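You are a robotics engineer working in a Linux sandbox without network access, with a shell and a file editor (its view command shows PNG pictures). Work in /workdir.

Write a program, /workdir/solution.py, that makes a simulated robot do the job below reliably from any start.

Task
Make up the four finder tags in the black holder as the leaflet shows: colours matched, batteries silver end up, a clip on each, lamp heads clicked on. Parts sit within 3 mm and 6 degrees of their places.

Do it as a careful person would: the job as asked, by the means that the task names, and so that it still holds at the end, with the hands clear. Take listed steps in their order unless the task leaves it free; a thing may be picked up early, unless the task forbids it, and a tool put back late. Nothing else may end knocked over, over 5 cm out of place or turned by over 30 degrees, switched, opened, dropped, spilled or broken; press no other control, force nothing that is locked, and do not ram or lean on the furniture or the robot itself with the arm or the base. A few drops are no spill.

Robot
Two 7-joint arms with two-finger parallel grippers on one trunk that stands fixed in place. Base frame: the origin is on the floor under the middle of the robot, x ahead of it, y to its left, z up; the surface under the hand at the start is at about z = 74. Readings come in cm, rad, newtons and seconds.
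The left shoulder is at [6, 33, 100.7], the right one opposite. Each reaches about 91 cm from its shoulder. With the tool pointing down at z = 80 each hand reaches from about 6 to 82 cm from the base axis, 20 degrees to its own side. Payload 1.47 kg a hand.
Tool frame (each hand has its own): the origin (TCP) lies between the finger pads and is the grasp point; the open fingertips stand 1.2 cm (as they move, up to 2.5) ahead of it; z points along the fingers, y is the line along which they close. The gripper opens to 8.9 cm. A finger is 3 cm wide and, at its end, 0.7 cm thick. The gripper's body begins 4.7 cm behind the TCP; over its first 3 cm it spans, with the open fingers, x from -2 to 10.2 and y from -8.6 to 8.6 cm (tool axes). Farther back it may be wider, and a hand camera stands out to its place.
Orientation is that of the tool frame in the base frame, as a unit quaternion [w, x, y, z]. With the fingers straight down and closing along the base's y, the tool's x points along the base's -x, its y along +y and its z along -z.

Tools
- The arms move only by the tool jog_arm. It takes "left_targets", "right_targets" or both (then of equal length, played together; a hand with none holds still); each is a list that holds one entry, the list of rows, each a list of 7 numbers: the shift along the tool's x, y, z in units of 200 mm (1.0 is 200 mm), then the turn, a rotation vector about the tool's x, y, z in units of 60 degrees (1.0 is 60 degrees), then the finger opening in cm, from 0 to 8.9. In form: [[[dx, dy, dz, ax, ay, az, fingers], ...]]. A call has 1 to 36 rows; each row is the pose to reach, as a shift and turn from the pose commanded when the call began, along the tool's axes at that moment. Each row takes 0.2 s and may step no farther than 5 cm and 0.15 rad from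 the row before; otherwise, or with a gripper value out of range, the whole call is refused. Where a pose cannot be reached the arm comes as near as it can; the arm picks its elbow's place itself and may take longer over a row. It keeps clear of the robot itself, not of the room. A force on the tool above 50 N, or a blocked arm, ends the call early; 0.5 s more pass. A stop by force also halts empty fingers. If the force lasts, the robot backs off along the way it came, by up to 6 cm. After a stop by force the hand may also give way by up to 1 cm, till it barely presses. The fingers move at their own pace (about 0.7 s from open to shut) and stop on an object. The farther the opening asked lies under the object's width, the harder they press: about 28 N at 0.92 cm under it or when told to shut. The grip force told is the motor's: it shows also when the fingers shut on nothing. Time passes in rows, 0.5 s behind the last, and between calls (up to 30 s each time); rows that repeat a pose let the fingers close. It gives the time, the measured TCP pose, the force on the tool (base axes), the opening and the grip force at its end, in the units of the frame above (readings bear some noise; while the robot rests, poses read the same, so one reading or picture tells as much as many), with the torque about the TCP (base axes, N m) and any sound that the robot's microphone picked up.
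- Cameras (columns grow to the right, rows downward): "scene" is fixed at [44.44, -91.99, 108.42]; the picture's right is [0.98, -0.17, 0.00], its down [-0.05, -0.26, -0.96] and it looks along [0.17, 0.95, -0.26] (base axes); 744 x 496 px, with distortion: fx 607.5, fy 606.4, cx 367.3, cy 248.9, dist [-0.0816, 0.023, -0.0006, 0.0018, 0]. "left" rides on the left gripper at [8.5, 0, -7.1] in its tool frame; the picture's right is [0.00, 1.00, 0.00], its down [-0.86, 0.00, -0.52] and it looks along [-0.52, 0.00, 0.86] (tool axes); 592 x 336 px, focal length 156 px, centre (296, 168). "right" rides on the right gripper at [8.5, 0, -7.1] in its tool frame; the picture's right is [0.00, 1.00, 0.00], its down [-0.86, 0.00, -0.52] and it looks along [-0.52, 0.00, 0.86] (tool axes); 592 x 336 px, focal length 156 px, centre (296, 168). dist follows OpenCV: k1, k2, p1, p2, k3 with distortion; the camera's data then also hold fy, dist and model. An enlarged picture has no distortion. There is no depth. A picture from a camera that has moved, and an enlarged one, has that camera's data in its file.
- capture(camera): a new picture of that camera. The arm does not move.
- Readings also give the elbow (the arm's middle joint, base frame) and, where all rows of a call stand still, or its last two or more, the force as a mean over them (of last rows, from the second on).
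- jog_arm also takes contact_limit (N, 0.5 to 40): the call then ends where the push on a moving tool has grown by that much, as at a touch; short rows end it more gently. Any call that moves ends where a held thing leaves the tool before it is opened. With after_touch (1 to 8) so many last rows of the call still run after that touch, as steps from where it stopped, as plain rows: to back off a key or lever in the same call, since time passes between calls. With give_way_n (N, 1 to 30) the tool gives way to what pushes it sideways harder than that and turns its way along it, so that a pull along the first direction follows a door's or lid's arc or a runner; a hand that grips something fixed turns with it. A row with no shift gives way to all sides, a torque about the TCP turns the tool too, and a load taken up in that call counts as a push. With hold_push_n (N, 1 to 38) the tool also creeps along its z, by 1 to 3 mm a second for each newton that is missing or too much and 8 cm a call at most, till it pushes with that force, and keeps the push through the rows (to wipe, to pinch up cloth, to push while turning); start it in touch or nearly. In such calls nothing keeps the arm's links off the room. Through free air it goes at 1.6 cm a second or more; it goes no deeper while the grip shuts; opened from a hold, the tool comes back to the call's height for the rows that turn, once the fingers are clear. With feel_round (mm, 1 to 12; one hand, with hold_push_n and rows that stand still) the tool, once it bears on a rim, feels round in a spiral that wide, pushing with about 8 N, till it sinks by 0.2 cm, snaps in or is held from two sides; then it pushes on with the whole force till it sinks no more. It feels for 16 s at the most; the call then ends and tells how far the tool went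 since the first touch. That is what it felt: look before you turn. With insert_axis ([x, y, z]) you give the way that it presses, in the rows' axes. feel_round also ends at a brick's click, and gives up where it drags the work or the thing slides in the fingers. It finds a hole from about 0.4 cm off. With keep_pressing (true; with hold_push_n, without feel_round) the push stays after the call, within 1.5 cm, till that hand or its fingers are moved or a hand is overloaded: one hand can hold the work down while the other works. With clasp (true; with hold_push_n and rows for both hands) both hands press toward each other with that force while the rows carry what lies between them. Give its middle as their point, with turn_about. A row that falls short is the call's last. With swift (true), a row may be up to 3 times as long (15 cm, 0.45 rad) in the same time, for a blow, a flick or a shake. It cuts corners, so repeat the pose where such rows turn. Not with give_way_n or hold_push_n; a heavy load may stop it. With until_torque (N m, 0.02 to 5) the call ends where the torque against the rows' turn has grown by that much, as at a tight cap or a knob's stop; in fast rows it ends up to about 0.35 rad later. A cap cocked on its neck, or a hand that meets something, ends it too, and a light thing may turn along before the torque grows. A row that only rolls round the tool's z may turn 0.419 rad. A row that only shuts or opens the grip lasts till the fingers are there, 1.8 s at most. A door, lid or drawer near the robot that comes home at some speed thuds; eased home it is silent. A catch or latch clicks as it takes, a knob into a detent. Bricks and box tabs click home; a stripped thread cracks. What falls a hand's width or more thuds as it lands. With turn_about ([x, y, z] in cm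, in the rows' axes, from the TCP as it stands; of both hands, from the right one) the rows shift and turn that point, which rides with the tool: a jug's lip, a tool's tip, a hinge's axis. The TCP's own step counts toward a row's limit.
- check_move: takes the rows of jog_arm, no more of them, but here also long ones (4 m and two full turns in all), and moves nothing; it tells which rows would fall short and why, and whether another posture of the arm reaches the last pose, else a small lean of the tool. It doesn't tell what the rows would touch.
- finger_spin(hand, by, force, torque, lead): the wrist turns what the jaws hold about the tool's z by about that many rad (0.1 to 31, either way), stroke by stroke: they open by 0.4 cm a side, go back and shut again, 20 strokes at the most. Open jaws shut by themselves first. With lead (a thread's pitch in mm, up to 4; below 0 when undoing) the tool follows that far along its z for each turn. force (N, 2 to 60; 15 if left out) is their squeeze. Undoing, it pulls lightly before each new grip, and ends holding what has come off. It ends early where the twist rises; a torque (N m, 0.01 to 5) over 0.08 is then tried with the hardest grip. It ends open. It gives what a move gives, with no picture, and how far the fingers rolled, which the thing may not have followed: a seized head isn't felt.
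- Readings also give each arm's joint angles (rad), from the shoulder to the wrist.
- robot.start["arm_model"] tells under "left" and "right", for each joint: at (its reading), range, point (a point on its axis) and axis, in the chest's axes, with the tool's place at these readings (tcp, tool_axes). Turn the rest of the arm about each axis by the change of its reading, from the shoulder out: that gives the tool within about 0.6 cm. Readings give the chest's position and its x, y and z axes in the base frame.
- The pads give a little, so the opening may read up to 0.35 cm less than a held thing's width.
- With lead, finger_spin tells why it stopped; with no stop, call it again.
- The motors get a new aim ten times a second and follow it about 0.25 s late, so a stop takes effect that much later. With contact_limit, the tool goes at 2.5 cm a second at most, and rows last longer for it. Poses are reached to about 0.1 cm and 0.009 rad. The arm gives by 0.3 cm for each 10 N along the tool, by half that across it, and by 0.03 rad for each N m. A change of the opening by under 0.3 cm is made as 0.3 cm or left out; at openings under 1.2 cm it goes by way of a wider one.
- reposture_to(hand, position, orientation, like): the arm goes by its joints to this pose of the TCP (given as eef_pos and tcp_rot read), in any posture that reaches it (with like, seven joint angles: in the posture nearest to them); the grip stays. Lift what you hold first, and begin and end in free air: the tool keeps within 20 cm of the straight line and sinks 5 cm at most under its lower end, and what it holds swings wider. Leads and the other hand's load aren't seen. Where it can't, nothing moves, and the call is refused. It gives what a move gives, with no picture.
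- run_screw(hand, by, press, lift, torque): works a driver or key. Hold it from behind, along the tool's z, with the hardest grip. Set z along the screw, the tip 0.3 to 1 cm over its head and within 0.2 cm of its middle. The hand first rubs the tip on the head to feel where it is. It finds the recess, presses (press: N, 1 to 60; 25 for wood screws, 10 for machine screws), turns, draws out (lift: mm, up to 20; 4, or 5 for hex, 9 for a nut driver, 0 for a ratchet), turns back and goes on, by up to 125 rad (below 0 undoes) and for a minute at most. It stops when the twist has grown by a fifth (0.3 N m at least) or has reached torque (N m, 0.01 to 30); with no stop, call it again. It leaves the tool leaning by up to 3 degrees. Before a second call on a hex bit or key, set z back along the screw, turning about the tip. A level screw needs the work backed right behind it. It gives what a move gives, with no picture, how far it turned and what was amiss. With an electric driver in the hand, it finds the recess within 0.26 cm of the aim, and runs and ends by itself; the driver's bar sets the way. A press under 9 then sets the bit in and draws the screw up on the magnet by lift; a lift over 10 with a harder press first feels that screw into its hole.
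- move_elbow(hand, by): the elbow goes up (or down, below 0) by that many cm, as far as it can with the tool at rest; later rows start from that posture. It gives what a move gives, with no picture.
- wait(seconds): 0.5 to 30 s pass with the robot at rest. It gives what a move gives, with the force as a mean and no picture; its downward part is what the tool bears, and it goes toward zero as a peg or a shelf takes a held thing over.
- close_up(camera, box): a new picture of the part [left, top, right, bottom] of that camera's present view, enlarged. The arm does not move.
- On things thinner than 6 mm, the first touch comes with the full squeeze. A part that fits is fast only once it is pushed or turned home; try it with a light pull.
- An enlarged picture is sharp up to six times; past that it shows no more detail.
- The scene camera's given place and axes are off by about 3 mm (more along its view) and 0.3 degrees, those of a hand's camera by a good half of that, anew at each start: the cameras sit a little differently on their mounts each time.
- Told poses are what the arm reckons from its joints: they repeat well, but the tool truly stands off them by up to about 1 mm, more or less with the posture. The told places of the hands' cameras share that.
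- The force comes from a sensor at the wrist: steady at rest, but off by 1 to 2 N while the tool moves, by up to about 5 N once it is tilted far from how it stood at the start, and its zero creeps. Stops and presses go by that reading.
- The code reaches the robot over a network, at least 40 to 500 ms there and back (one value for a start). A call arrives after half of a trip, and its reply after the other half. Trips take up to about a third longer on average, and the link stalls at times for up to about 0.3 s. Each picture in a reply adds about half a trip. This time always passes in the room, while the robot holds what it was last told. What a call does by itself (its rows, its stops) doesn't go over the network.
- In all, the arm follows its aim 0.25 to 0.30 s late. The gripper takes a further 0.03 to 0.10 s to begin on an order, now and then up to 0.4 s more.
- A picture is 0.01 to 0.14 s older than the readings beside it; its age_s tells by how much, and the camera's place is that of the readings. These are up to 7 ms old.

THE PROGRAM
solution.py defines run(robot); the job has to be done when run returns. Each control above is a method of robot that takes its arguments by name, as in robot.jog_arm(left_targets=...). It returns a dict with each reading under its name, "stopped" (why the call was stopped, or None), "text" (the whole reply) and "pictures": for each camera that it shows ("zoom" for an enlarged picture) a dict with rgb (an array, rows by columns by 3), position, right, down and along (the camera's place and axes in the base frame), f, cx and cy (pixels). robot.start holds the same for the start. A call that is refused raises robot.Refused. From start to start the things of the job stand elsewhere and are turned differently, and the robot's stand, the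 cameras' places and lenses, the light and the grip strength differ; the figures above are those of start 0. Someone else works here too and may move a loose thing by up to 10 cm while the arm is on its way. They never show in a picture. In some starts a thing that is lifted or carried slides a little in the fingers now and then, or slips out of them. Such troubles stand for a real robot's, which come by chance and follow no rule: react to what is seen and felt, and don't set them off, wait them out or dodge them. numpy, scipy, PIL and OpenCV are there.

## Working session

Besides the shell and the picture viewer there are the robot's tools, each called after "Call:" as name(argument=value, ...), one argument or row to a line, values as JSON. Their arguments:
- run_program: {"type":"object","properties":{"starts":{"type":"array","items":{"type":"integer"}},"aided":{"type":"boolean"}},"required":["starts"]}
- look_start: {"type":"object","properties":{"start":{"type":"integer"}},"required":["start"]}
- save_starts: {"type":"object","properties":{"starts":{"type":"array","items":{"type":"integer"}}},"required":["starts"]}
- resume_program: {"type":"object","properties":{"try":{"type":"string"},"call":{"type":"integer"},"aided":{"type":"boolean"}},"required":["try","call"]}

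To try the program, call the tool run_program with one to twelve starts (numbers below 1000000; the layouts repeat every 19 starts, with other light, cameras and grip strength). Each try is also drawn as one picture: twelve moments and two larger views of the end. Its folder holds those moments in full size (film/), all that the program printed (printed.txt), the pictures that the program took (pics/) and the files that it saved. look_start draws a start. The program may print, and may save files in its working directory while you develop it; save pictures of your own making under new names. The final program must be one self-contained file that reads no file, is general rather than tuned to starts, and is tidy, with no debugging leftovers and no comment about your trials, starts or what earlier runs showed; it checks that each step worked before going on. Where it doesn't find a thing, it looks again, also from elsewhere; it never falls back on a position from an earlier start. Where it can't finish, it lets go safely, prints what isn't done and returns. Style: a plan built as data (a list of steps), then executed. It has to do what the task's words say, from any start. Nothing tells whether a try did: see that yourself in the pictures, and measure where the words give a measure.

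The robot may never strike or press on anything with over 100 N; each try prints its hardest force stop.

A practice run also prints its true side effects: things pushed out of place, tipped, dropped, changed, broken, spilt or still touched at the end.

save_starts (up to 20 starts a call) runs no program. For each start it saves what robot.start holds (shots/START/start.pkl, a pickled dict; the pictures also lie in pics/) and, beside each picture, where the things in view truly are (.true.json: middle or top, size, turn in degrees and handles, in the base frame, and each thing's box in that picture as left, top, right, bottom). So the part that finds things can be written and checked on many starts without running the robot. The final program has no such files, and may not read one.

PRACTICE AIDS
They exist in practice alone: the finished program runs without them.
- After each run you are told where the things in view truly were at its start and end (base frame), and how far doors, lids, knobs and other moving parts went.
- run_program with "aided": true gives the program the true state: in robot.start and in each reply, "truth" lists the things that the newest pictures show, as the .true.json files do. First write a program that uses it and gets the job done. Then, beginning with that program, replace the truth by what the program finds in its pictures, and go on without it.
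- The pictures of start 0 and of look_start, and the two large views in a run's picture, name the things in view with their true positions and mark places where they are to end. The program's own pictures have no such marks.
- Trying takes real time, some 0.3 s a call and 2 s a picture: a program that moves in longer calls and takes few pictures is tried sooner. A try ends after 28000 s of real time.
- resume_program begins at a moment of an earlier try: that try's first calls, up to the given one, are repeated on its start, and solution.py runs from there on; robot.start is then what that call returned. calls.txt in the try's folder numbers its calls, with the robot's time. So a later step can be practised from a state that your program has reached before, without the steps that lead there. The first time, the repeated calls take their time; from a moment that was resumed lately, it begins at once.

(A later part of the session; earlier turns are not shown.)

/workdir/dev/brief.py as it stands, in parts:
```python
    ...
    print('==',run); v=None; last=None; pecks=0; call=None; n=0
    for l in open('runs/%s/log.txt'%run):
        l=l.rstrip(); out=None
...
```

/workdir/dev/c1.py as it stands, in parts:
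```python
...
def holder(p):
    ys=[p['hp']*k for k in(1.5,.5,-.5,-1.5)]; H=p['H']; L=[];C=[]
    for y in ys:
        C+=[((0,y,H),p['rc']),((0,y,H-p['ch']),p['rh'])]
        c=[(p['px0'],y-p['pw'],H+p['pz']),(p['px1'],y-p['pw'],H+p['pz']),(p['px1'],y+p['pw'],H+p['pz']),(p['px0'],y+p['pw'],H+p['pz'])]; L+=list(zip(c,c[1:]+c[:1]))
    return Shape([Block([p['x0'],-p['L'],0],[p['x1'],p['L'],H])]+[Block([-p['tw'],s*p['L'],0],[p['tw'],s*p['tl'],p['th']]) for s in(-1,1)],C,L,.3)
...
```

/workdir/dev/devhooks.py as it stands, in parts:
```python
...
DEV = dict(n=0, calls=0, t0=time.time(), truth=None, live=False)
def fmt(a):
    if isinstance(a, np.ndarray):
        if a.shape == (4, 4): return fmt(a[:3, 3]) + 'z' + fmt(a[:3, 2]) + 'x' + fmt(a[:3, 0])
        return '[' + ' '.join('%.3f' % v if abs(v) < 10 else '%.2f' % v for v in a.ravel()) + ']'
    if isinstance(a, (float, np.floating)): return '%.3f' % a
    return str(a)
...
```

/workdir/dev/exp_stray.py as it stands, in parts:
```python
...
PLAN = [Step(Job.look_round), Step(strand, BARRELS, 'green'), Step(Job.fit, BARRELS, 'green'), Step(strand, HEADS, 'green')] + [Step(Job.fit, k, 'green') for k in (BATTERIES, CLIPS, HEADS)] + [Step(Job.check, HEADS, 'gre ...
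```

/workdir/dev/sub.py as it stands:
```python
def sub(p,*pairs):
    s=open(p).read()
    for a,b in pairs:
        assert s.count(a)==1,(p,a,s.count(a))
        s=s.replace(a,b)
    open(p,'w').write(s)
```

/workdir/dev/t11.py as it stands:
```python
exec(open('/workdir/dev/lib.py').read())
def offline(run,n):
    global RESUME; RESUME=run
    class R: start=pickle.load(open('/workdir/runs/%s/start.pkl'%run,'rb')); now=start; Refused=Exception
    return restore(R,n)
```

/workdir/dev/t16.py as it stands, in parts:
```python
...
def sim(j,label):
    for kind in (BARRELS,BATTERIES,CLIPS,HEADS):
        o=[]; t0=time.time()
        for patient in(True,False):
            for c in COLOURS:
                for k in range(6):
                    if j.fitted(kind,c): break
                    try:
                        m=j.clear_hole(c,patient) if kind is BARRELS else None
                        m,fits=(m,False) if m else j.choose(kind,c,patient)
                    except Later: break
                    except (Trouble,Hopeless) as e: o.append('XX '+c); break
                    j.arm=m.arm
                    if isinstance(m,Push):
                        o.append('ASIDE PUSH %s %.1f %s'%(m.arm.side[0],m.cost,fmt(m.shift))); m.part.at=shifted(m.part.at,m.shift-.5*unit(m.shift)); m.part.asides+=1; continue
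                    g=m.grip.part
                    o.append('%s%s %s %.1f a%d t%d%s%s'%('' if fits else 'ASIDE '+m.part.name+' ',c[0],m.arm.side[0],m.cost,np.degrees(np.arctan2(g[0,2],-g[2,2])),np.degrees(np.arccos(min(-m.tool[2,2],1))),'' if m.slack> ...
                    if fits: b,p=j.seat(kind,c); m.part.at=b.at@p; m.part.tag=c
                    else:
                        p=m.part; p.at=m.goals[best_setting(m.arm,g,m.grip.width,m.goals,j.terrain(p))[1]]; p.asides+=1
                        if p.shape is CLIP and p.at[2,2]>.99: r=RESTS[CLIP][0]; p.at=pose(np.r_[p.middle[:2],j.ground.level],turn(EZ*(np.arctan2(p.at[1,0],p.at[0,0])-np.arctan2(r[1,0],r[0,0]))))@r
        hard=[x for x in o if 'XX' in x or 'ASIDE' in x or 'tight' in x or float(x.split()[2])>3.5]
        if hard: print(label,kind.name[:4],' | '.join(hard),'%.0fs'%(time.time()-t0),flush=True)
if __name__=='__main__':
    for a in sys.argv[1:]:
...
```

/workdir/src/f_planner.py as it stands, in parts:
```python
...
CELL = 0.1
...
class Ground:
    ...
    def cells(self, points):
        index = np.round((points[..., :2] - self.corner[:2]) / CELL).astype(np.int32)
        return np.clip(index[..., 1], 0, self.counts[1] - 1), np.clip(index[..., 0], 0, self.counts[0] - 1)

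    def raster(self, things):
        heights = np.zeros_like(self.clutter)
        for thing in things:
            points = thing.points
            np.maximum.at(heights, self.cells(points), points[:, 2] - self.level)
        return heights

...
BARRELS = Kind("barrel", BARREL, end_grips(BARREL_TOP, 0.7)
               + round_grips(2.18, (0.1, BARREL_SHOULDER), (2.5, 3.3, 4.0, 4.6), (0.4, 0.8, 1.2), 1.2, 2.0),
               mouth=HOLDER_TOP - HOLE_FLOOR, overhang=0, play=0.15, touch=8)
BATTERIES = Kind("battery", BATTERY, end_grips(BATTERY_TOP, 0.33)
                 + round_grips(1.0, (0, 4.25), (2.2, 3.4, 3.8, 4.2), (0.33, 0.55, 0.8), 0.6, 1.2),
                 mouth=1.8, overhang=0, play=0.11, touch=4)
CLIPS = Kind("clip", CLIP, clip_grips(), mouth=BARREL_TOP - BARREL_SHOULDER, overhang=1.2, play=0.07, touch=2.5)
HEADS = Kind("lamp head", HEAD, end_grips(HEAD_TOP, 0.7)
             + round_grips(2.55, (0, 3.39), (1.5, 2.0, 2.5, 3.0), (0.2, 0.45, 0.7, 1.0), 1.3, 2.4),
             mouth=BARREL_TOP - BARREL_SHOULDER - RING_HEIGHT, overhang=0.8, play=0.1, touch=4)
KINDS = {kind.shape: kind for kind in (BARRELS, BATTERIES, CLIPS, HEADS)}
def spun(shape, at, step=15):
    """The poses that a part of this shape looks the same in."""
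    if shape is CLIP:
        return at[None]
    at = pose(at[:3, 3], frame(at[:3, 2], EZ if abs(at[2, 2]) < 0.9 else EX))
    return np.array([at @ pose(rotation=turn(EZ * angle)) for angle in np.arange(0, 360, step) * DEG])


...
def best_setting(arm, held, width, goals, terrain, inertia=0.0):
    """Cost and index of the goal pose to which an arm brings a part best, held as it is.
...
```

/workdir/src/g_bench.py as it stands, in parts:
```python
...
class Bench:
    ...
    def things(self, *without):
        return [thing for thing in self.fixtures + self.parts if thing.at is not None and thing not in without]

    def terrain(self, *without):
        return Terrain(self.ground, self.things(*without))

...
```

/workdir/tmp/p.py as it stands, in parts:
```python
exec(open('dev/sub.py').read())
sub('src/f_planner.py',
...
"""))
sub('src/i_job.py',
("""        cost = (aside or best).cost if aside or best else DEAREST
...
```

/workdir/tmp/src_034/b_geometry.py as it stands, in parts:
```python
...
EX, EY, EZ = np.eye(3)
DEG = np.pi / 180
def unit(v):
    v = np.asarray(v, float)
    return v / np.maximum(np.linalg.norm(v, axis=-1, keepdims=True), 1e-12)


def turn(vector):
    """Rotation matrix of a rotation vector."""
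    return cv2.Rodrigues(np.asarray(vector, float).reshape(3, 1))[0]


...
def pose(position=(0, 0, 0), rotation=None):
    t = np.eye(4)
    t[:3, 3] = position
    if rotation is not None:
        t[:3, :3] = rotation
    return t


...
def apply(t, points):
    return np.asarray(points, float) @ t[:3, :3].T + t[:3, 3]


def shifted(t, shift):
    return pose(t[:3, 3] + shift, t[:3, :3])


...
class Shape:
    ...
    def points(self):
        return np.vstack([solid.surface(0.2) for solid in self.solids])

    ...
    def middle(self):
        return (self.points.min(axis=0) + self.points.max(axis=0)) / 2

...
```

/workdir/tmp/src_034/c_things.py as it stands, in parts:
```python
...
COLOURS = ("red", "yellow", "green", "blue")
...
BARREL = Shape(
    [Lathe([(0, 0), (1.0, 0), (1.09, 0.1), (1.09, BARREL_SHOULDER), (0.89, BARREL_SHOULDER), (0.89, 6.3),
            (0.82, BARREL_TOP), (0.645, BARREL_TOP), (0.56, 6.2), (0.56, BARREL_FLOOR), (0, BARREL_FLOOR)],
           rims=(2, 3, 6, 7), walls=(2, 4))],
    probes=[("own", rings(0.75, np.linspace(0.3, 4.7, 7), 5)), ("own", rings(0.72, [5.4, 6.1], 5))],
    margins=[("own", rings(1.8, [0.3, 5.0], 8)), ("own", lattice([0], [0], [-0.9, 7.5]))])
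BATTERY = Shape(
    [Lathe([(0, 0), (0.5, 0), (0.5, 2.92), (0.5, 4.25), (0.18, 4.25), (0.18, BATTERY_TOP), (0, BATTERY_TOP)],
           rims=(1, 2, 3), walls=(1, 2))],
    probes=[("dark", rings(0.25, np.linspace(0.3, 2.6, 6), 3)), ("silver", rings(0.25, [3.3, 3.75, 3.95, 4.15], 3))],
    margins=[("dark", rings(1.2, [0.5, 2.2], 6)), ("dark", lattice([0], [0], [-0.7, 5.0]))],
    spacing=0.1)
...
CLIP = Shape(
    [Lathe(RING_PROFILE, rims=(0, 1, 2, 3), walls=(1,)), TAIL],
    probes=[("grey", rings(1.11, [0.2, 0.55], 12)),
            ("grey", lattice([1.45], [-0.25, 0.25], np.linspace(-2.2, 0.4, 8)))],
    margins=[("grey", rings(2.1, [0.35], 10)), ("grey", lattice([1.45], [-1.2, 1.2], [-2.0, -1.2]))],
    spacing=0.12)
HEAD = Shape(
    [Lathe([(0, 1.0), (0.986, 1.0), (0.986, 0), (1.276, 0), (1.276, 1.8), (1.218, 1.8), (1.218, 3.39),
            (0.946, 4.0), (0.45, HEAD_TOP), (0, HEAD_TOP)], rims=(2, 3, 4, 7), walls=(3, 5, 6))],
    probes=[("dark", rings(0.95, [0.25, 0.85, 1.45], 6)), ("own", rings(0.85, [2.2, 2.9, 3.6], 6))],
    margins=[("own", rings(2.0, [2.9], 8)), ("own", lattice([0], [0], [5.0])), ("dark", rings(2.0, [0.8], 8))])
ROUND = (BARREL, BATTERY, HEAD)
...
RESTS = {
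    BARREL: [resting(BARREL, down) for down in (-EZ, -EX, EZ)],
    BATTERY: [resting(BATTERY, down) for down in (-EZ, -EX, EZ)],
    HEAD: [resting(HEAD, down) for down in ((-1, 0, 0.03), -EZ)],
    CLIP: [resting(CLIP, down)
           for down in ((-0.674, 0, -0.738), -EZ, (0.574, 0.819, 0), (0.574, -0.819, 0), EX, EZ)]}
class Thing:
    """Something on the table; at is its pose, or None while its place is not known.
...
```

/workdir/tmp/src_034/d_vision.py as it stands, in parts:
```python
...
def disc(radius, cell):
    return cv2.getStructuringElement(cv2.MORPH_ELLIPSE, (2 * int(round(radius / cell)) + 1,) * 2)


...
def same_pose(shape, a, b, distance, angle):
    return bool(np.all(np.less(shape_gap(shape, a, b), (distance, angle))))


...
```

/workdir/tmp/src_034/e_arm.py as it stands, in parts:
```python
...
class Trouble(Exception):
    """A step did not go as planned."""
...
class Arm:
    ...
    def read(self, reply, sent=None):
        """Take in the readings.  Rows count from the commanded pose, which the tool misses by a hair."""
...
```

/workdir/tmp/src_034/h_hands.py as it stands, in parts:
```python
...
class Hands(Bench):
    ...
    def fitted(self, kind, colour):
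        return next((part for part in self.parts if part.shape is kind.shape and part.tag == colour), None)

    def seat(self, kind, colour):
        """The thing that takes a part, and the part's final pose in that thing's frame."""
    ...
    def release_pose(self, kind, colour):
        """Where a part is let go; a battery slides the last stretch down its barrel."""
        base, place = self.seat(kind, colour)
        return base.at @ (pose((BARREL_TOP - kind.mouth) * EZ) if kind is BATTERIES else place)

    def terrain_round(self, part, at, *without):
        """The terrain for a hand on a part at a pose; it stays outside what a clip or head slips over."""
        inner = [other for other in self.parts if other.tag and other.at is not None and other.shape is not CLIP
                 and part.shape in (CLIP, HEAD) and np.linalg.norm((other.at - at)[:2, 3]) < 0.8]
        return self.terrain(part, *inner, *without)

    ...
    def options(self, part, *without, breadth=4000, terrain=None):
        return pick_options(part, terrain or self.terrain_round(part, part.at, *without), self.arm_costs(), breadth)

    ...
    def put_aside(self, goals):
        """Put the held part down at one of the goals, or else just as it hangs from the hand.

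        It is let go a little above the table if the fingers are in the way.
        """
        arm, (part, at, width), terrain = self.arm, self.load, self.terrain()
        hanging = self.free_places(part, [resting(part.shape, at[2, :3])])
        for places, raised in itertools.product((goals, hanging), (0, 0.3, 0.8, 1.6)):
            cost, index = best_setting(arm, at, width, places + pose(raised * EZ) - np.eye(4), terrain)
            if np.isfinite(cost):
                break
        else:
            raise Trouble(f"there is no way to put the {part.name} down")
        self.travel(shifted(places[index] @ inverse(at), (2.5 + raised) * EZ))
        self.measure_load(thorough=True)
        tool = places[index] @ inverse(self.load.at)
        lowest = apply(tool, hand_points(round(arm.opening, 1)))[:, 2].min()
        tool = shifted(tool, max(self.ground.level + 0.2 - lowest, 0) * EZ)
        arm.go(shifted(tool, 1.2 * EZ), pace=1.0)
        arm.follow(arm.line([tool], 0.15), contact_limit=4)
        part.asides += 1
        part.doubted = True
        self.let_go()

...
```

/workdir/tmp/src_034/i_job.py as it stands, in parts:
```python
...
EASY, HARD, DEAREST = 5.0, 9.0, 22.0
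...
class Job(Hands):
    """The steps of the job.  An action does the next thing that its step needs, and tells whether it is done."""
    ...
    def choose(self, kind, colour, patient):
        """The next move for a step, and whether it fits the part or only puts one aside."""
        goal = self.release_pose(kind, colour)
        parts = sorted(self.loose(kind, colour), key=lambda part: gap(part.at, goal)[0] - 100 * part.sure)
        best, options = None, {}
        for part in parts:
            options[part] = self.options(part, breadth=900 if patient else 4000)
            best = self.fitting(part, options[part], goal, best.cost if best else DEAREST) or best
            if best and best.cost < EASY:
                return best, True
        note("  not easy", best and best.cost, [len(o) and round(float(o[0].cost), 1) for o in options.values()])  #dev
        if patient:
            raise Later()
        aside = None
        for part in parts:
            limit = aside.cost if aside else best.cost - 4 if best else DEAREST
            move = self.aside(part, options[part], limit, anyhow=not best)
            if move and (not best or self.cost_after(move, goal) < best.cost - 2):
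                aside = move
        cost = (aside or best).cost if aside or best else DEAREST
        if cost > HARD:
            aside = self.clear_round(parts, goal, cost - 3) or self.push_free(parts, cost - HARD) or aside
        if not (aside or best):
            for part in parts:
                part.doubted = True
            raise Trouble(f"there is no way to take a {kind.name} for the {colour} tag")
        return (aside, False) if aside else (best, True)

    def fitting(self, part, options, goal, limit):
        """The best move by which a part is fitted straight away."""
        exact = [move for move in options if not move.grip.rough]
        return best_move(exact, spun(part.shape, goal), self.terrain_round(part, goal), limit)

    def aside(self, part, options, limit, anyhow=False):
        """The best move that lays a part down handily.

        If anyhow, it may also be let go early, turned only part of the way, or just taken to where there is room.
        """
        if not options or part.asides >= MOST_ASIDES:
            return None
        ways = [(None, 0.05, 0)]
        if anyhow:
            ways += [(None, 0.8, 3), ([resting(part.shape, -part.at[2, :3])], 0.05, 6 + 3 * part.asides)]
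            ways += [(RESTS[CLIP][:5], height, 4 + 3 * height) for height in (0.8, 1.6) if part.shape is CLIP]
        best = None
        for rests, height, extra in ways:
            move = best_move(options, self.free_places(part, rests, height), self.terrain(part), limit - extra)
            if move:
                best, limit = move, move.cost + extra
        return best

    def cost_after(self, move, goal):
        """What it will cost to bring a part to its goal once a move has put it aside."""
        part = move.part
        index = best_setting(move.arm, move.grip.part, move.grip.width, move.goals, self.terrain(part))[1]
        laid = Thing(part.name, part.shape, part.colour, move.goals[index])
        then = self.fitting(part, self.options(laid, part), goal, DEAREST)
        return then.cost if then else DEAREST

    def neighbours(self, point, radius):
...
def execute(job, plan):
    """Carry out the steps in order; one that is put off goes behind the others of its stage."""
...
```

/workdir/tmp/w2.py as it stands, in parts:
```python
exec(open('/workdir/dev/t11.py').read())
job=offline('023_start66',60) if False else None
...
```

```bash
cd /workdir && cat > dev/t19.py <<'E'
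# planner sim with one part dropped at its first pick: python dev/t19.py KIND SEED REPS RUN...
exec(open('/workdir/dev/t11.py').read())
import io
DEV['echo']=False
kind={'b':BARRELS,'y':BATTERIES,'c':CLIPS,'h':HEADS}[sys.argv[1]]
def first_view(run):
    v=0
    for l in open('runs/%s/log.txt'%run):
        if l.startswith('   view'): v=int(l.split()[1])
        if l.startswith('MOVE'): return v+1
def drop(j,p,rng):
    home=p.middle; p.at=None
    rests={BARREL:[RESTS[BARREL][1]],BATTERY:[RESTS[BATTERY][1]],HEAD:[RESTS[HEAD][0]],CLIP:RESTS[CLIP]}[p.shape]
    busy=cv2.dilate(j.ground.raster(j.things()),disc(0.1,CELL))
    while True:
        s=home+rng.uniform()*(j.holder.middle-home)+rng.normal(0,6,3); s[2]=j.ground.level
        at=shifted(pose(rotation=turn(EZ*rng.uniform(0,2*np.pi)))@rests[rng.integers(len(rests))],s); P=apply(at,p.shape.points)
        if j.ground.bare[j.ground.cells(P)].all() and not busy[j.ground.cells(P)].any(): break
    p.at=at
def simulate(run,seed):
    rng=np.random.default_rng([seed,int(run.split('start')[1])]); j=offline(run,first_view(run)); out=[]; st=dict(n=int(rng.integers(4)),move=None)
    j.load=None
    if any(p.at is None for p in j.parts): return None
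    for p in j.parts: p.sure=True
    def desc(m): g=m.grip.part; return '%s %.1f a%d'%(m.arm.side[0],m.cost,np.degrees(np.arctan2(g[0,2],-g[2,2])))
    def pick(m): j.arm=m.arm; st['move']=m
    def insert(k,c):
        m=st['move']
        if k is kind:
            st['n']-=1
            if st['n']==-1: drop(j,m.part,rng); out.append('DROP %s %s z%s'%(c,np.round((m.part.middle-j.holder.middle)[:2]).tolist(),np.round(m.part.at[:2,2],1).tolist())); st['part']=m.part; raise Trouble('slip')
        b,p=j.seat(k,c); m.part.at=b.at@p; m.part.tag=c
        if m.part is st.get('part') or m.cost>6: out.append('fit %s %s'%(c,desc(m)))
    def put_aside(goals):
        m=st['move']; p=m.part; p.at=goals[best_setting(m.arm,m.grip.part,m.grip.width,goals,j.terrain(p))[1]].copy(); p.asides+=1
        p.at[2,3]-=p.points[:,2].min()-j.ground.level
        if p.shape is CLIP and p.at[2,2]>.99: r=RESTS[CLIP][0]; p.at=pose(np.r_[p.middle[:2],j.ground.level],turn(EZ*(np.arctan2(p.at[1,0],p.at[0,0])-np.arctan2(r[1,0],r[0,0]))))@r
        out.append('aside %s %s ->%s %s'%(p.name,desc(m),np.round((p.middle-j.holder.middle)[:2]).astype(int).tolist(),np.round(p.at[:3,2],1).tolist()))
    def push(m): j.arm=m.arm; m.part.at=shifted(m.part.at,m.shift-.5*unit(m.shift)); m.part.asides+=1; out.append('push %s %.1f'%(m.part.name,m.cost))
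    def verify(p,view=None): p.sure=True
    def inspect(p): p.sure=True
    j.pick,j.insert,j.put_aside,j.push,j.verify,j.inspect=pick,insert,put_aside,push,verify,inspect
    j.survey=lambda s=0:None; j.recover=lambda:None
    kinds=list(KINDS.values()); t0=time.time()
    for k in kinds[:kinds.index(kind)]:
        for c in COLOURS:
            p=next(p for p in j.parts if p.shape is k.shape and not p.tag and p.colour in (None,c)); b,pl=j.seat(k,c); p.at=b.at@pl; p.tag=c
    buf=io.StringIO()
    with contextlib.redirect_stdout(buf): execute(j,[s for s in PLAN if s.action is Job.fit and s.kind is kind])
    ok=all(j.fitted(kind,c) for c in COLOURS)
    bugs={l for l in buf.getvalue().split('\n') if l and not l.startswith(('slip','there is no way'))}
    print('ok  ' if ok else 'FAIL',run[4:],seed,'x%.0f'%j.holder.middle[0],' | '.join(out),'%.0fs'%(time.time()-t0),bugs or '',flush=True)
    return j
if __name__=='__main__':
    for rep in range(int(sys.argv[3])):
        for run in sys.argv[4:]: simulate(run,int(sys.argv[2])+rep)
E
R1="033_start136 033_start137 033_start138 033_start139 033_start140 033_start141 033_start142 033_start143 033_start144"
R2="033_start145 033_start146 033_start147 027_start72 024_start74 027_start75 027_start76 027_start77 027_start78"
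echo $R1 > tmp/R1; echo $R2 > tmp/R2
export OMP_NUM_THREADS=1 OPENBLAS_NUM_THREADS=1
(timeout 560 python dev/t19.py b 0 3 $R1 > tmp/b1.txt 2>&1 &) ; timeout 560 python dev/t19.py b 0 3 $R2 > tmp/b2.txt 2>&1; sleep 5; cat tmp/b1.txt tmp/b2.txt | cut -c1-260
```

```text
ok   start136 0 x57 DROP blue [-16.0, 4.0] z[-0.5, 0.8] | fit blue r 15.9 a70 23s 
ok   start137 0 x62 DROP yellow [-22.0, -15.0] z[1.0, -0.1] | fit yellow l 6.2 a70 16s 
ok   start138 0 x57 DROP green [-7.0, -5.0] z[0.3, -1.0] | aside green barrel l 4.7 a90 ->[-19, -9] [0.5, -0.9, 0.0] | fit green r 6.6 a70 18s 
ok   start139 0 x57 DROP yellow [-10.0, -1.0] z[-0.3, -0.9] | fit yellow l 6.5 a70 19s 
ok   start140 0 x72 DROP yellow [-16.0, 5.0] z[-0.7, -0.7] | aside clip r 10.9 a45 ->[-19, 14] [0.3, 0.6, 0.7] | fit yellow l 6.4 a70 22s 
ok   start141 0 x62 DROP red [-5.0, 18.0] z[-0.9, 0.5] | aside red barrel r 2.8 a90 ->[-22, -10] [0.9, 0.5, 0.0] | aside clip l 3.6 a42 ->[-20, -18] [0.7, -0.0, 0.7] | fit red l 9.5 a70 30s 
FAIL start142 0 x62 DROP yellow [10.0, 8.0] z[0.7, 0.8] | aside clip r 10.5 a45 ->[-19, 18] [0.3, 0.6, 0.7] | aside yellow barrel l 2.0 a90 ->[-20, -25] [0.5, -0.9, 0.0] | aside yellow barrel l 1.7 a90 ->[-20, -25] [0.5, -0.9, 0.0] | aside yellow barrel l 1.7 
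ok   start143 0 x62 DROP green [-6.0, 10.0] z[-0.3, 1.0] | aside green barrel l 7.8 a80 ->[-22, 17] [0.9, -0.5, 0.0] | fit green r 6.4 a70 27s 
ok   start144 0 x57 DROP red [-24.0, 23.0] z[-0.3, 1.0] | aside red barrel r 2.2 a90 ->[-22, 14] [0.5, 0.9, 0.0] | aside yellow lamp head r 1.7 a90 ->[-19, 23] [0.5, 0.9, -0.0] | fit red l 16.7 a70 46s 
ok   start136 1 x57 DROP yellow [7.0, -1.0] z[0.8, 0.5] | aside yellow barrel r 2.2 a90 ->[-3, 21] [0.9, 0.5, 0.0] | fit yellow l 6.3 a70 18s 
ok   start137 1 x62 DROP blue [-20.0, 9.0] z[-0.3, 0.9] | fit blue r 9.1 a70 17s 
ok   start138 1 x57 DROP green [-21.0, -2.0] z[0.5, 0.8] | fit green r 6.5 a70 18s 
ok   start139 1 x57 DROP red [-18.0, 31.0] z[-0.9, 0.5] | aside red barrel r 1.8 a90 ->[-19, 17] [0.5, 0.9, 0.0] | fit red l 16.7 a70 25s 
ok   start140 1 x72 DROP red [-11.0, -0.0] z[-0.3, -1.0] | aside clip r 10.9 a45 ->[-19, 14] [0.3, 0.6, 0.7] | fit red l 8.8 a70 26s 
ok   start141 1 x62 DROP red [0.0, 27.0] z[0.6, 0.8] | aside red barrel l 1.7 a90 ->[-19, 15] [0.9, -0.5, 0.0] | fit red l 9.5 a70 24s 
ok   start142 1 x62 DROP green [-22.0, -10.0] z[-0.8, 0.6] | aside clip r 10.5 a45 ->[-19, 18] [0.3, 0.6, 0.7] | fit green r 6.5 a70 36s 
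ok   start143 1 x62 DROP yellow [-5.0, 17.0] z[-0.3, -1.0] | fit yellow l 5.9 a70 29s 
ok   start145 0 x57 DROP yellow [-21.0, 1.0] z[-0.7, -0.7] | fit yellow l 5.9 a70 18s 
ok   start146 0 x62 DROP green [4.0, 23.0] z[0.2, -1.0] | aside green barrel l 1.8 a90 ->[-21, 3] [0.9, -0.5, 0.0] | fit green r 6.4 a70 17s 
ok   start147 0 x57 DROP yellow [-2.0, 26.0] z[0.5, 0.9] | aside yellow barrel r 1.7 a90 ->[-19, 25] [0.5, 0.9, 0.0] | fit yellow l 6.4 a70 22s 
ok   start72 0 x57 DROP yellow [-22.0, 9.0] z[0.9, -0.3] | fit yellow l 5.8 a70 17s 
ok   start74 0 x57 DROP yellow [-4.0, 16.0] z[0.4, 0.9] | fit yellow l 6.4 a70 34s 
ok   start75 0 x67 DROP yellow [-2.0, 22.0] z[-0.8, 0.6] | aside yellow barrel r 3.3 a80 ->[-23, 15] [0.9, 0.5, 0.0] | fit yellow l 7.2 a70 18s 
FAIL start76 0 x72 aside blue lamp head r 7.8 a0 ->[-19, 15] [0.5, -0.9, -0.0] | DROP blue [8.0, 11.0] z[-1.0, 0.2] 13s 
FAIL start77 0 x72 DROP red [9.0, -4.0] z[0.1, 1.0] 50s 
ok   start78 0 x62 DROP red [-7.0, -11.0] z[0.0, -1.0] | aside red barrel r 5.9 a0 ->[-22, 8] [0.9, -0.5, 0.0] | fit red l 9.6 a70 23s 
ok   start145 1 x57 DROP green [-6.0, -10.0] z[0.0, 1.0] | fit green r 9.1 a70 14s 
ok   start146 1 x62 DROP yellow [2.0, 17.0] z[0.7, -0.7] | aside yellow barrel l 1.7 a90 ->[-21, 3] [0.9, -0.5, 0.0] | fit yellow l 6.1 a70 19s 
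ok   start147 1 x57 DROP red [-25.0, 6.0] z[-0.3, -0.9] | fit red r 9.7 a70 24s 
ok   start72 1 x57 DROP blue [-4.0, 19.0] z[0.2, 1.0] | fit blue r 15.9 a70 20s 
ok   start74 1 x57 DROP red [-10.0, -0.0] z[0.4, 0.9] | fit red l 6.5 a70 37s 
ok   start75 1 x67 DROP green [-17.0, -3.0] z[1.0, -0.1] | aside green barrel r 8.8 a0 ->[-22, 25] [0.9, -0.5, 0.0] | fit green r 7.1 a70 15s 
ok   start76 1 x72 aside blue lamp head r 7.8 a0 ->[-19, 15] [0.5, -0.9, -0.0] | DROP green [-14.0, 1.0] z[-0.9, 0.5] | fit green r 6.1 a70 14s 
ok   start77 1 x72 DROP green [-0.0, 29.0] z[-1.0, 0.3] | aside green barrel l 6.5 a0 ->[-19, 23] [0.5, -0.9, 0.0] | fit green r 7.4 a70 38s 
ok   start78 1 x62 DROP red [-8.0, 1.0] z[0.8, -0.5] | aside red barrel r 2.3 a90 ->[-22, 8] [0.5, 0.9, 0.0] | fit red l 9.6 a70 29s 
ok   start145 2 x57 DROP blue [-15.0, 0.0] z[0.1, -1.0] | aside blue lamp head r 4.0 a90 ->[-19, 25] [0.5, 0.9, -0.0] | aside clip r 3.5 a42 ->[-3, 21] [0.7, -0.0, 0.7] | fit blue r 9.2 a70 47s 
ok   start146 2 x62 DROP red [-15.0, 32.0] z[-0.0, -1.0] | fit red l 8.9 a70 16s 
ok   start147 2 x57 DROP red [-21.0, 9.0] z[0.6, -0.8] | fit red r 8.2 a70 26s 
ok   start72 2 x57 DROP yellow [-3.0, 16.0] z[-1.0, -0.2] | fit yellow l 6.0 a70 16s 
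```

```bash
cd /workdir && cat > dev/t20.py <<'E'
import sys; sys.argv=['x','b']
exec(open('/workdir/dev/t19.py').read().split("if __name__=='__main__'")[0])
def why(j,c):
    p=next(p for p in j.parts if p.shape is BARREL and p.colour==c); goal=j.release_pose(BARRELS,c); goals=spun(BARREL,goal)
    print('part',fmt(p.at),'holder',fmt(j.holder.middle))
    print([(t.name,np.round(t.middle-j.holder.middle,1).tolist()) for t in j.things(p) if np.linalg.norm(t.middle-goal[:3,3])<26 and t.shape is not BATTERY])
    o=j.options(p); seen={}
    for m in o:
        a=int(round(np.degrees(np.arctan2(m.grip.part[0,2],-m.grip.part[2,2])))); seen.setdefault((m.arm.side[0],a),[]).append(m)
    loose=[t for t in j.parts if not t.tag and t.shape is not BATTERY]
    T1=j.terrain_round(p,goal); T0=j.terrain_round(p,goal,*loose)
    for k,ms in sorted(seen.items()):
        if 50<=k[1]<=100:
            r=[min((best_setting(m.arm,m.grip.part,m.grip.width,goals,T)[0]+m.cost,m.cost) for m in ms) for T in (T1,T0)]
            print(k,len(ms),np.round(r,1).tolist())
j=simulate('033_start142',0); why(j,'yellow')
j=offline('035_start157',len(glob.glob('runs/035_start157/v*.pkl'))-1); why(j,'green')
E
python dev/t20.py 2>&1 | cut -c1-900
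```

```text
FAIL start142 0 x62 DROP yellow [10.0, 8.0] z[0.7, 0.8] | aside clip r 10.5 a45 ->[-19, 18] [0.3, 0.6, 0.7] | aside yellow barrel l 2.0 a90 ->[-20, -25] [0.5, -0.9, 0.0] | aside yellow barrel l 1.7 a90 ->[-20, -25] [0.5, -0.9, 0.0] | aside yellow barrel l 1.7 a90 ->[-20, -25] [0.5, -0.9, 0.0] | aside yellow barrel l 1.7 a90 ->[-20, -25] [0.5, -0.9, 0.0] | aside yellow barrel l 1.7 a90 ->[-20, -25] [0.5, -0.9, 0.0] | aside yellow barrel l 1.7 a90 ->[-20, -25] [0.5, -0.9, 0.0] | aside yellow barrel l 1.7 a90 ->[-20, -25] [0.5, -0.9, 0.0] 147s 
part [40.47 -21.33 75.01]z[0.500 -0.866 0.000]x[0.000 0.000 1.000] holder [62.07 0.902 75.21]
[('holder', [0.0, 0.0, 0.0]), ('battery rack', [-11.0, 14.5, -0.3]), ('peg board', [-11.1, -14.5, 0.9]), ('red barrel', [0.0, 9.3, 2.5]), ('green barrel', [-0.0, -3.1, 2.5]), ('blue barrel', [-0.0, -9.3, 2.5]), ('yellow lamp head', [0.0, -21.2, -0.0]), ('green lamp head', [-19.2, 10.2, -0.1]), ('blue lamp head', [-7.0, -0.6, -0.1]), ('clip', [-19.0, 18.0, -0.9]), ('clip', [-3.0, 7.1, 0.4]), ('clip', [-6.0, 12.4, -1.0]), ('clip', [-22.6, -2.9, -1.0])]
('l', 80) 1 [[inf, 8.8], [inf, 8.8]]
('l', 90) 8 [[inf, 1.0], [inf, 1.0]]
('l', 100) 4 [[inf, 1.8], [inf, 1.8]]
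('r', 70) 3 [[inf, 18.4], [inf, 18.4]]
('r', 80) 4 [[inf, 1.8], [inf, 1.8]]
('r', 90) 8 [[inf, 1.6], [inf, 1.6]]
('r', 100) 4 [[inf, 2.4], [inf, 2.4]]
part [33.45 -0.926 75.03]z[0.499 0.867 -0.005]x[0.002 0.004 1.000] holder [57.02 0.890 75.20]
[('holder', [0.0, 0.0, 0.0]), ('battery rack', [-11.0, 14.5, -0.3]), ('peg board', [-11.0, -14.5, 0.9]), ('red barrel', [-16.7, 11.1, 1.9]), ('blue barrel', [-25.1, -5.5, 1.9]), ('red lamp head', [-2.0, -24.8, -0.0]), ('green lamp head', [-22.8, -15.1, -0.0]), ('blue lamp head', [-17.9, -21.1, 0.0]), ('clip', [-13.8, 0.3, -0.9]), ('clip', [2.6, -19.1, -0.9])]
('l', 80) 4 [[81.8, 2.5], [81.8, 2.5]]
('l', 90) 8 [[inf, 1.6], [inf, 1.6]]
('l', 100) 4 [[inf, 2.4], [inf, 2.4]]
('r', 80) 4 [[22.4, 1.9], [6.7, 1.9]]
('r', 90) 8 [[inf, 0.9], [inf, 0.9]]
('r', 100) 4 [[inf, 1.8], [inf, 1.8]]
```

```bash
cd /workdir && python - <<'E'
exec(open('dev/sub.py').read())
sub('src/i_job.py',('''            if move and (not best or self.cost_after(move, goal) < best.cost - 2):
                aside = move
''','''            if move:
                after, move = self.steer(move, goal)
                aside = move if not best or after < best.cost - 2 else aside
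'''),('''    def cost_after(self, move, goal):
        """What it will cost to bring a part to its goal once a move has put it aside."""
        part = move.part
        index = best_setting(move.arm, move.grip.part, move.grip.width, move.goals, self.terrain(part))[1]
        laid = Thing(part.name, part.shape, part.colour, move.goals[index])
        then = self.fitting(part, self.options(laid, part), goal, DEAREST)
        return then.cost if then else DEAREST
''','''    def steer(self, move, goal):
        """What it will cost to fit a part once a move has put it aside, and that move without its dead ends."""
        part, places, terrain = move.part, move.goals, self.terrain(move.part)
        after = DEAREST
        for tried in range(12 if part.shape in ROUND else 1):
            cost, index = best_setting(move.arm, move.grip.part, move.grip.width, places, terrain)
            if tried and cost > EASY:
                break
            laid = Thing(part.name, part.shape, part.colour, places[index])
            then = self.fitting(part, self.options(laid, part), goal, after)
            if then:
                after, move = then.cost, move._replace(goals=places)
            places = places[[not same_pose(part.shape, at, laid.at, 0.5, 5 * DEG) for at in places]]
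            if after < HARD or not len(places):
                break
        return after, move
'''))
E
grep -n cost_after src/*.py dev/*.py
export OMP_NUM_THREADS=1 OPENBLAS_NUM_THREADS=1
(timeout 570 python dev/t19.py b 0 1 033_start142 033_start144 033_start141 033_start140 > tmp/b1.txt 2>&1; timeout 400 python dev/t19.py b 5 2 $(cat tmp/R1) >> tmp/b1.txt 2>&1 &) & timeout 560 python dev/t19.py y 0 3 $(cat tmp/R2) > tmp/b2.txt 2>&1; sleep 5; cat tmp/b1.txt tmp/b2.txt | cut -c1-260
```

```text
ok   start142 0 x62 DROP yellow [10.0, 8.0] z[0.7, 0.8] | aside clip r 10.5 a45 ->[-19, 18] [0.3, 0.6, 0.7] | aside yellow barrel l 2.0 a90 ->[-18, 3] [0.9, -0.5, 0.0] | fit yellow l 5.9 a70 60s 
ok   start144 0 x57 DROP red [-24.0, 23.0] z[-0.3, 1.0] | aside red barrel r 2.2 a90 ->[-19, 1] [0.9, -0.5, 0.0] | fit red l 16.7 a70 100s 
ok   start141 0 x62 DROP red [-5.0, 18.0] z[-0.9, 0.5] | aside red barrel r 2.8 a90 ->[-19, 15] [0.9, -0.5, 0.0] | fit red l 10.0 a70 65s 
ok   start140 0 x72 DROP yellow [-16.0, 5.0] z[-0.7, -0.7] | aside clip r 10.9 a45 ->[-19, 14] [0.3, 0.6, 0.7] | fit yellow l 6.4 a70 25s 
ok   start136 5 x57 DROP blue [-18.0, 11.0] z[-0.7, 0.7] | fit blue r 15.9 a70 48s 
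ok   start137 5 x62 DROP red [-1.0, 29.0] z[-0.7, 0.7] | aside red barrel l 3.3 a90 ->[-19, 17] [0.9, -0.5, 0.0] | fit red l 9.5 a70 68s 
ok   start138 5 x57 DROP green [-20.0, -0.0] z[-1.0, 0.2] | fit green r 6.6 a70 18s 
ok   start139 5 x57 DROP green [-2.0, 22.0] z[0.4, -0.9] | fit green r 7.2 a70 21s 
FAIL start140 5 x72 DROP green [-7.0, 2.0] z[1.0, 0.3] | aside clip r 10.9 a45 ->[-19, 14] [0.3, 0.6, 0.7] 47s 
ok   start141 5 x62 DROP green [-9.0, -0.0] z[-0.7, -0.7] | fit green r 7.9 a70 17s 
ok   start142 5 x62 DROP green [-19.0, -14.0] z[-0.9, -0.5] | aside clip r 10.5 a45 ->[-19, 18] [0.3, 0.6, 0.7] | aside green barrel l 5.9 a0 ->[-18, 3] [0.5, -0.9, 0.0] | fit green r 6.5 a70 35s 
ok   start143 5 x62 DROP blue [-17.0, 8.0] z[-1.0, 0.0] | fit blue r 9.3 a70 30s 
ok   start145 0 x57 DROP yellow [-6.0, 3.0] z[-0.4, -0.9] | aside clip l 10.0 a45 ->[-22, 2] [0.3, -0.6, 0.7] | fit blue r 18.4 a90 25s 
ok   start146 0 x62 DROP green [2.0, 15.0] z[0.2, -1.0] | push battery 11.8 | aside battery l 6.0 a90 ->[-21, 3] [0.9, 0.5, 0.0] | fit blue r 10.8 a90 27s 
FAIL start147 0 x57 DROP yellow [-5.0, 13.0] z[0.5, 0.9] | aside battery r 8.4 a0 ->[-19, 25] [0.9, -0.5, 0.0] | aside battery r 6.1 a90 ->[-19, 25] [0.5, 0.9, 0.0] | aside battery r 6.0 a90 ->[-19, 25] [0.5, 0.9, 0.0] | aside battery r 6.0 a90 ->[-19, 25] [0.
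FAIL start72 0 x57 DROP yellow [-6.0, 6.0] z[-1.0, -0.3] | aside battery l 6.2 a90 ->[-3, 21] [0.9, -0.5, 0.0] | aside battery l 6.0 a90 ->[-3, 21] [0.9, -0.5, 0.0] | aside battery l 6.0 a90 ->[-3, 21] [0.9, -0.5, 0.0] | aside battery l 6.0 a90 ->[-3, 21] [0.9
FAIL start74 0 x57 DROP blue [-9.0, 31.0] z[-0.8, 0.7] | aside battery r 6.6 a90 ->[-3, 21] [0.9, 0.5, 0.0] | aside battery r 6.0 a90 ->[-3, 21] [0.9, 0.5, 0.0] | aside battery r 6.0 a90 ->[-3, 21] [0.9, 0.5, 0.0] | aside battery r 6.0 a90 ->[-3, 21] [0.9, 0.5
ok   start75 0 x67 DROP yellow [-16.0, 12.0] z[-0.8, 0.6] | aside red lamp head r 1.5 a90 ->[-22, 4] [0.9, 0.5, -0.0] | aside clip r 9.5 a57 ->[-19, 27] [0.7, -0.0, 0.7] | fit blue r 17.9 a90 46s 
ok   start76 0 x72 DROP blue [-3.0, 23.0] z[-1.0, 0.1] | aside battery l 8.1 a0 ->[-19, 15] [0.9, 0.5, 0.0] | fit blue r 12.0 a90 24s 
ok   start77 0 x72 DROP green [-16.0, 21.0] z[0.7, -0.7] | aside battery l 6.0 a90 ->[-20, -11] [0.9, 0.5, 0.0] | fit blue r 11.0 a90 25s 
ok   start78 0 x62 DROP red [-5.0, 1.0] z[0.2, 1.0] | aside yellow lamp head l 6.0 a0 ->[-22, 8] [0.5, -0.9, -0.0] | aside battery r 8.5 a0 ->[-22, -5] [0.9, 0.5, 0.0] | aside green lamp head r 1.4 a90 ->[-17, 1] [0.9, 0.5, -0.0] | aside green lamp head r 1.3 
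```

```bash
cd /workdir && python - <<'E'
import glob,re,collections
n=0;c=collections.Counter()
for f in sorted(glob.glob('runs/0[123]*_start*/log.txt')):
    last=None; n+=1; L=open(f).read().split('\n')
    for i,l in enumerate(L):
        if l.startswith('MOVE'): last=' '.join(l.split()[1:6])
        if l.startswith('TROUBLE') and ('left the tool' in l or 'slipped' in l):
            nxt=[re.sub(r'\[.*lean',' lean',x)[:70] for x in L[i:] if x.startswith('MOVE') and last.split()[2] in x][:3]
            print(f[5:-8],last,'||',nxt if 'batt' in last or 'barrel' in last else '', 'HOPELESS' if any(x.startswith('HOPE') for x in L) else '')
print(n)
E
cat tmp/b1.txt | tail -n +13 | cut -c1-250
```

```text
011_start12 red red lamp head left ||  
011_start4 blue battery left fit 0.702 || ['MOVE blue battery left aside 7.700  lean 90.000 0.900', 'MOVE blue battery left aside 4.795  lean 90.000 0.900'] 
015_start1 green green barrel left fit || ['MOVE blue blue barrel left fit 0.844  lean 30.000 0.900 spin 0.000', 'MOVE blue blue barrel left fit 0.848  lean 30.000 0.900 spin 0.000', 'MOVE blue blue barrel left fit 0.848  lean 30.000 0.900 spin 0.000'] HOPELESS
018_start39 blue battery right fit 0.482 || ['MOVE blue battery right fit 0.491  lean 20.000 0.900 spin 0.000', 'MOVE red clip right fit 3.099  lean 42.000 0.900 spin 0.000', 'MOVE yellow clip right fit 3.254  lean 42.000 0.900 spin 0.000'] 
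020_start28 green green lamp head right ||  
020_start31 red red barrel left fit || ['MOVE red red barrel left fit 0.869  lean 10.000 0.900 spin 0.000', 'MOVE yellow yellow barrel left fit 0.449  lean 0.000 0.900 spin 0.000', 'MOVE green green barrel left fit 0.473  lean 0.000 0.900 spin 0.000'] 
022_start40 green green barrel right fit || ['MOVE blue blue barrel right fit 0.897  lean 20.000 0.900 spin 0.000', 'MOVE green green barrel right aside 1.794  lean 90.000 0.900 spin 0.00', 'MOVE green green barrel right fit 5.473  lean 70.000 0.900 spin 0.000'] 
022_start41 green green lamp head right ||  
022_start43 green green lamp head right ||  HOPELESS
023_start53 yellow yellow lamp head left ||  
024_start61 green battery left fit 0.265 || ['MOVE green battery left fit 0.253  lean 10.000 0.900 spin 0.000', 'MOVE blue battery left fit 0.301  lean 10.000 0.900 spin 0.000', 'MOVE yellow yellow lamp head left fit 4.548  lean 80.000 0.900 spin 0.'] 
027_start63 green battery right fit 0.250 || ['MOVE green battery right fit 0.261  lean 10.000 0.900 spin 0.000', 'MOVE blue battery right fit 0.252  lean 10.000 0.900 spin 0.000', 'MOVE red clip right fit 3.735  lean 42.000 0.900 spin 0.000'] 
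027_start71 green green lamp head left ||  
027_start72 red red lamp head right ||  
027_start76 red red lamp head right ||  
027_start76 yellow yellow lamp head right ||  
033_start141 green battery left fit 0.259 || ['MOVE green battery left fit 0.257  lean 10.000 0.900 spin 0.000', 'MOVE blue battery left aside 2.553  lean 180.000 0.900 spin 0.000', 'MOVE blue battery left fit 5.896  lean 80.000 0.900 spin 0.000'] 
033_start145 blue battery left fit 0.300 || ['MOVE blue battery left fit 0.367  lean 10.000 0.900 spin 0.000', 'MOVE red clip left fit 3.565  lean 42.000 0.900 spin 0.000', 'MOVE red red lamp head left fit 4.444  lean 80.000 0.900 spin 0.000'] 
109
ok   start144 5 x57 DROP green [-10.0, 35.0] z[1.0, 0.3] | aside green barrel l 1.7 a90 ->[-20, -8] [0.5, -0.9, 0.0] | fit green r 6.7 a70 38s 
ok   start136 6 x57 DROP red [-24.0, 22.0] z[-0.8, -0.6] | fit red r 9.7 a70 19s 
ok   start137 6 x62 DROP blue [-15.0, 1.0] z[-0.4, -0.9] | aside blue barrel l 7.9 a90 ->[-19, 17] [0.9, -0.5, 0.0] | fit blue r 9.2 a70 18s 
ok   start138 6 x57 DROP yellow [-23.0, 8.0] z[-1.0, 0.2] | fit yellow l 7.4 a70 16s 
```

```bash
cd /workdir && sed -n '/^class Chain/,/^class Arm/p' src/e_arm.py; sed -n '/^def tip_reach/,$p' src/c_things.py
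```

```text
class Chain:
    """An arm's joints, to foresee its posture at a tool pose."""

    def __init__(self, start, side):
        model = start["arm_model"][side]
        chest = pose(start["chest position"], np.transpose(start["chest axes"]))
        self.zero = np.array(model["at"])
        self.points = apply(chest, model["point"])
        self.axes = unit(np.array(model["axis"]) @ chest[:3, :3].T)
        self.tool = chest @ pose(model["tcp"], Rotation.from_matrix(np.transpose(model["tool_axes"])).as_matrix())

    def forward(self, joints):
        """Tool poses, and points and axes of the joints, for rows of joint angles."""
        moved = np.tile(np.eye(4), (len(joints), 1, 1))
        points, axes = [], []
        for point, axis, angles in zip(self.points, self.axes, (joints - self.zero).T):
            points.append(moved[:, :3, :3] @ point + moved[:, :3, 3])
            axes.append(moved[:, :3, :3] @ axis)
            moved[:, :3, :3] = moved[:, :3, :3] @ Rotation.from_rotvec(np.outer(angles, axis)).as_matrix()
            moved[:, :3, 3] = points[-1] - moved[:, :3, :3] @ point
        return moved @ self.tool, np.stack(points, axis=1), np.stack(axes, axis=1)

    def solve(self, targets):
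        """Elbow-up joint angles for tool poses, and how awkward each posture is (inf: out of reach)."""
        wrists = targets[:, :3, 3] - 24 * targets[:, :3, 2] - self.points[0]
        joints = np.tile([0, 0.3, 0, 1.8, 0, 1.3, 0], (len(targets), 1))
        joints[:, 0] = np.arctan2(wrists[:, 1], wrists[:, 0]) * np.sign(self.axes[0, 2])
        freedom = np.array([1, 1, 0.15, 1, 1, 1, 1])
        for k in range(24):
            tools, points, axes = self.forward(joints)
            turns = turn_vector(targets[:, :3, :3] @ tools[:, :3, :3].transpose(0, 2, 1))
            if k < 2:
                joints[:, 6] += np.sum(turns * axes[:, 6], axis=1)
                continue
            error = np.hstack([(targets[:, :3, 3] - tools[:, :3, 3]) / 30, turns])
            rates = np.concatenate([np.cross(axes, tools[:, None, :3, 3] - points) / 30, axes], axis=2)
            rates = rates * freedom[:, None]
            normal = rates.transpose(0, 2, 1) @ rates + 2e-3 * np.eye(6)
            steps = (rates @ np.linalg.solve(normal, error[..., None]))[..., 0] * freedom
            joints += steps / np.maximum(np.abs(steps).max(axis=1, keepdims=True) / 0.3, 1)
        joints[:, 6] = (joints[:, 6] + np.pi) % (2 * np.pi) - np.pi
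        margins = np.column_stack([joints[:, 3] - 0.75, 2.95 - joints[:, 3], 2.75 - np.abs(joints[:, 6]),
                                   joints[:, 5] - 0.15, 2.9 - joints[:, 5], 2.2 - np.abs(joints[:, 4])])
        cost = np.sum(np.clip(1 - margins / 0.4, 0, None) ** 2, axis=1) + 0.05 * joints[:, 6] ** 2
        reached = (np.linalg.norm(error, axis=1) < 0.01) & (margins.min(axis=1) > -0.12)
        return joints, np.where(reached, cost + 6 * (margins.min(axis=1) < 0), np.inf)


class Arm:
def tip_reach(opening):
    """How far ahead of the TCP the fingertips stand: they swing forward as they close."""
    return np.sqrt(5.5 ** 2 - (3.5465 - (8.89 - opening) / 2) ** 2) - 3.004


@functools.lru_cache(maxsize=None)
def hand_shape(opening):
    tip, inner = tip_reach(opening), opening / 2
    knuckle = min(5.2 + 0.52 * opening, 8.6)
    finger = [(1.6, inner, inner + 0.72, 0, 4.2), (0.8, inner, inner + 1.4, 1.05, 4.2),
              (1.6, inner, inner + 1.9, 3.6, 6.0), (1.9, inner, inner + 3.6, 5.2, 7.5), (1.9, 0, knuckle, 6.4, 11.0)]
    solids = [Block((-x, side * y0, tip - near), (x, side * y1, tip - far), plain=True)
              for x, y0, y1, near, far in finger for side in (-1, 1)]
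    body = [((-2.3, -5.3, -4.4), (2.3, 5.3, -8)), ((-3.8, -5.3, -8), (3.8, 5.3, -15)),
            ((-5.4, -1.9, -7.8), (-3, 1.9, -12.2)), ((-4.2, -4.2, -15), (4.2, 4.2, -22)),
            ((-6, -12, -22), (12, 12, -29)), ((7.0, -1.5, -6.2), (10.6, 1.5, -9.8)),
            ((3.5, -1.0, -8.3), (8, 1.0, -12.5))]
    solids += [Block(low, high, plain=True) for low, high in body]
    return Shape(solids)


@functools.lru_cache(maxsize=None)
def hand_points(opening):
    """Points on the hand and wrist; they lie closest on the fingertips."""
    solids = hand_shape(opening).solids
    spacings = [0.3 if solid.high[2] > 0 else 0.8 if solid.high[2] > -15 else 1.8 for solid in solids]
    return np.vstack([solid.surface(spacing) for solid, spacing in zip(solids, spacings)]).astype(np.float32)


def finger_marks(opening):
    """The crisp edges of the fingertips, by which a hand's camera is calibrated."""
    tip, inner = tip_reach(opening), opening / 2
    lines = [((-1.1, inner, tip - 0.132), (1.1, inner, tip - 0.132)),
             ((-1.478, inner, tip - 0.5), (-1.478, inner, tip - 1.3)),
             ((1.552, inner + 0.7, tip - 0.35), (1.552, inner + 0.7, tip - 1.0)),
             ((1.4, inner + 0.3, tip - 0.035), (1.4, inner + 0.6, tip - 0.035))]
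    return Shape([Block((-2.3, -5.3, -4.4), (2.3, 5.3, -8), plain=True)], spacing=0.06,
                 lines=[np.multiply(line, (1, side, 1)) for line in lines for side in (-1, 1)])
```

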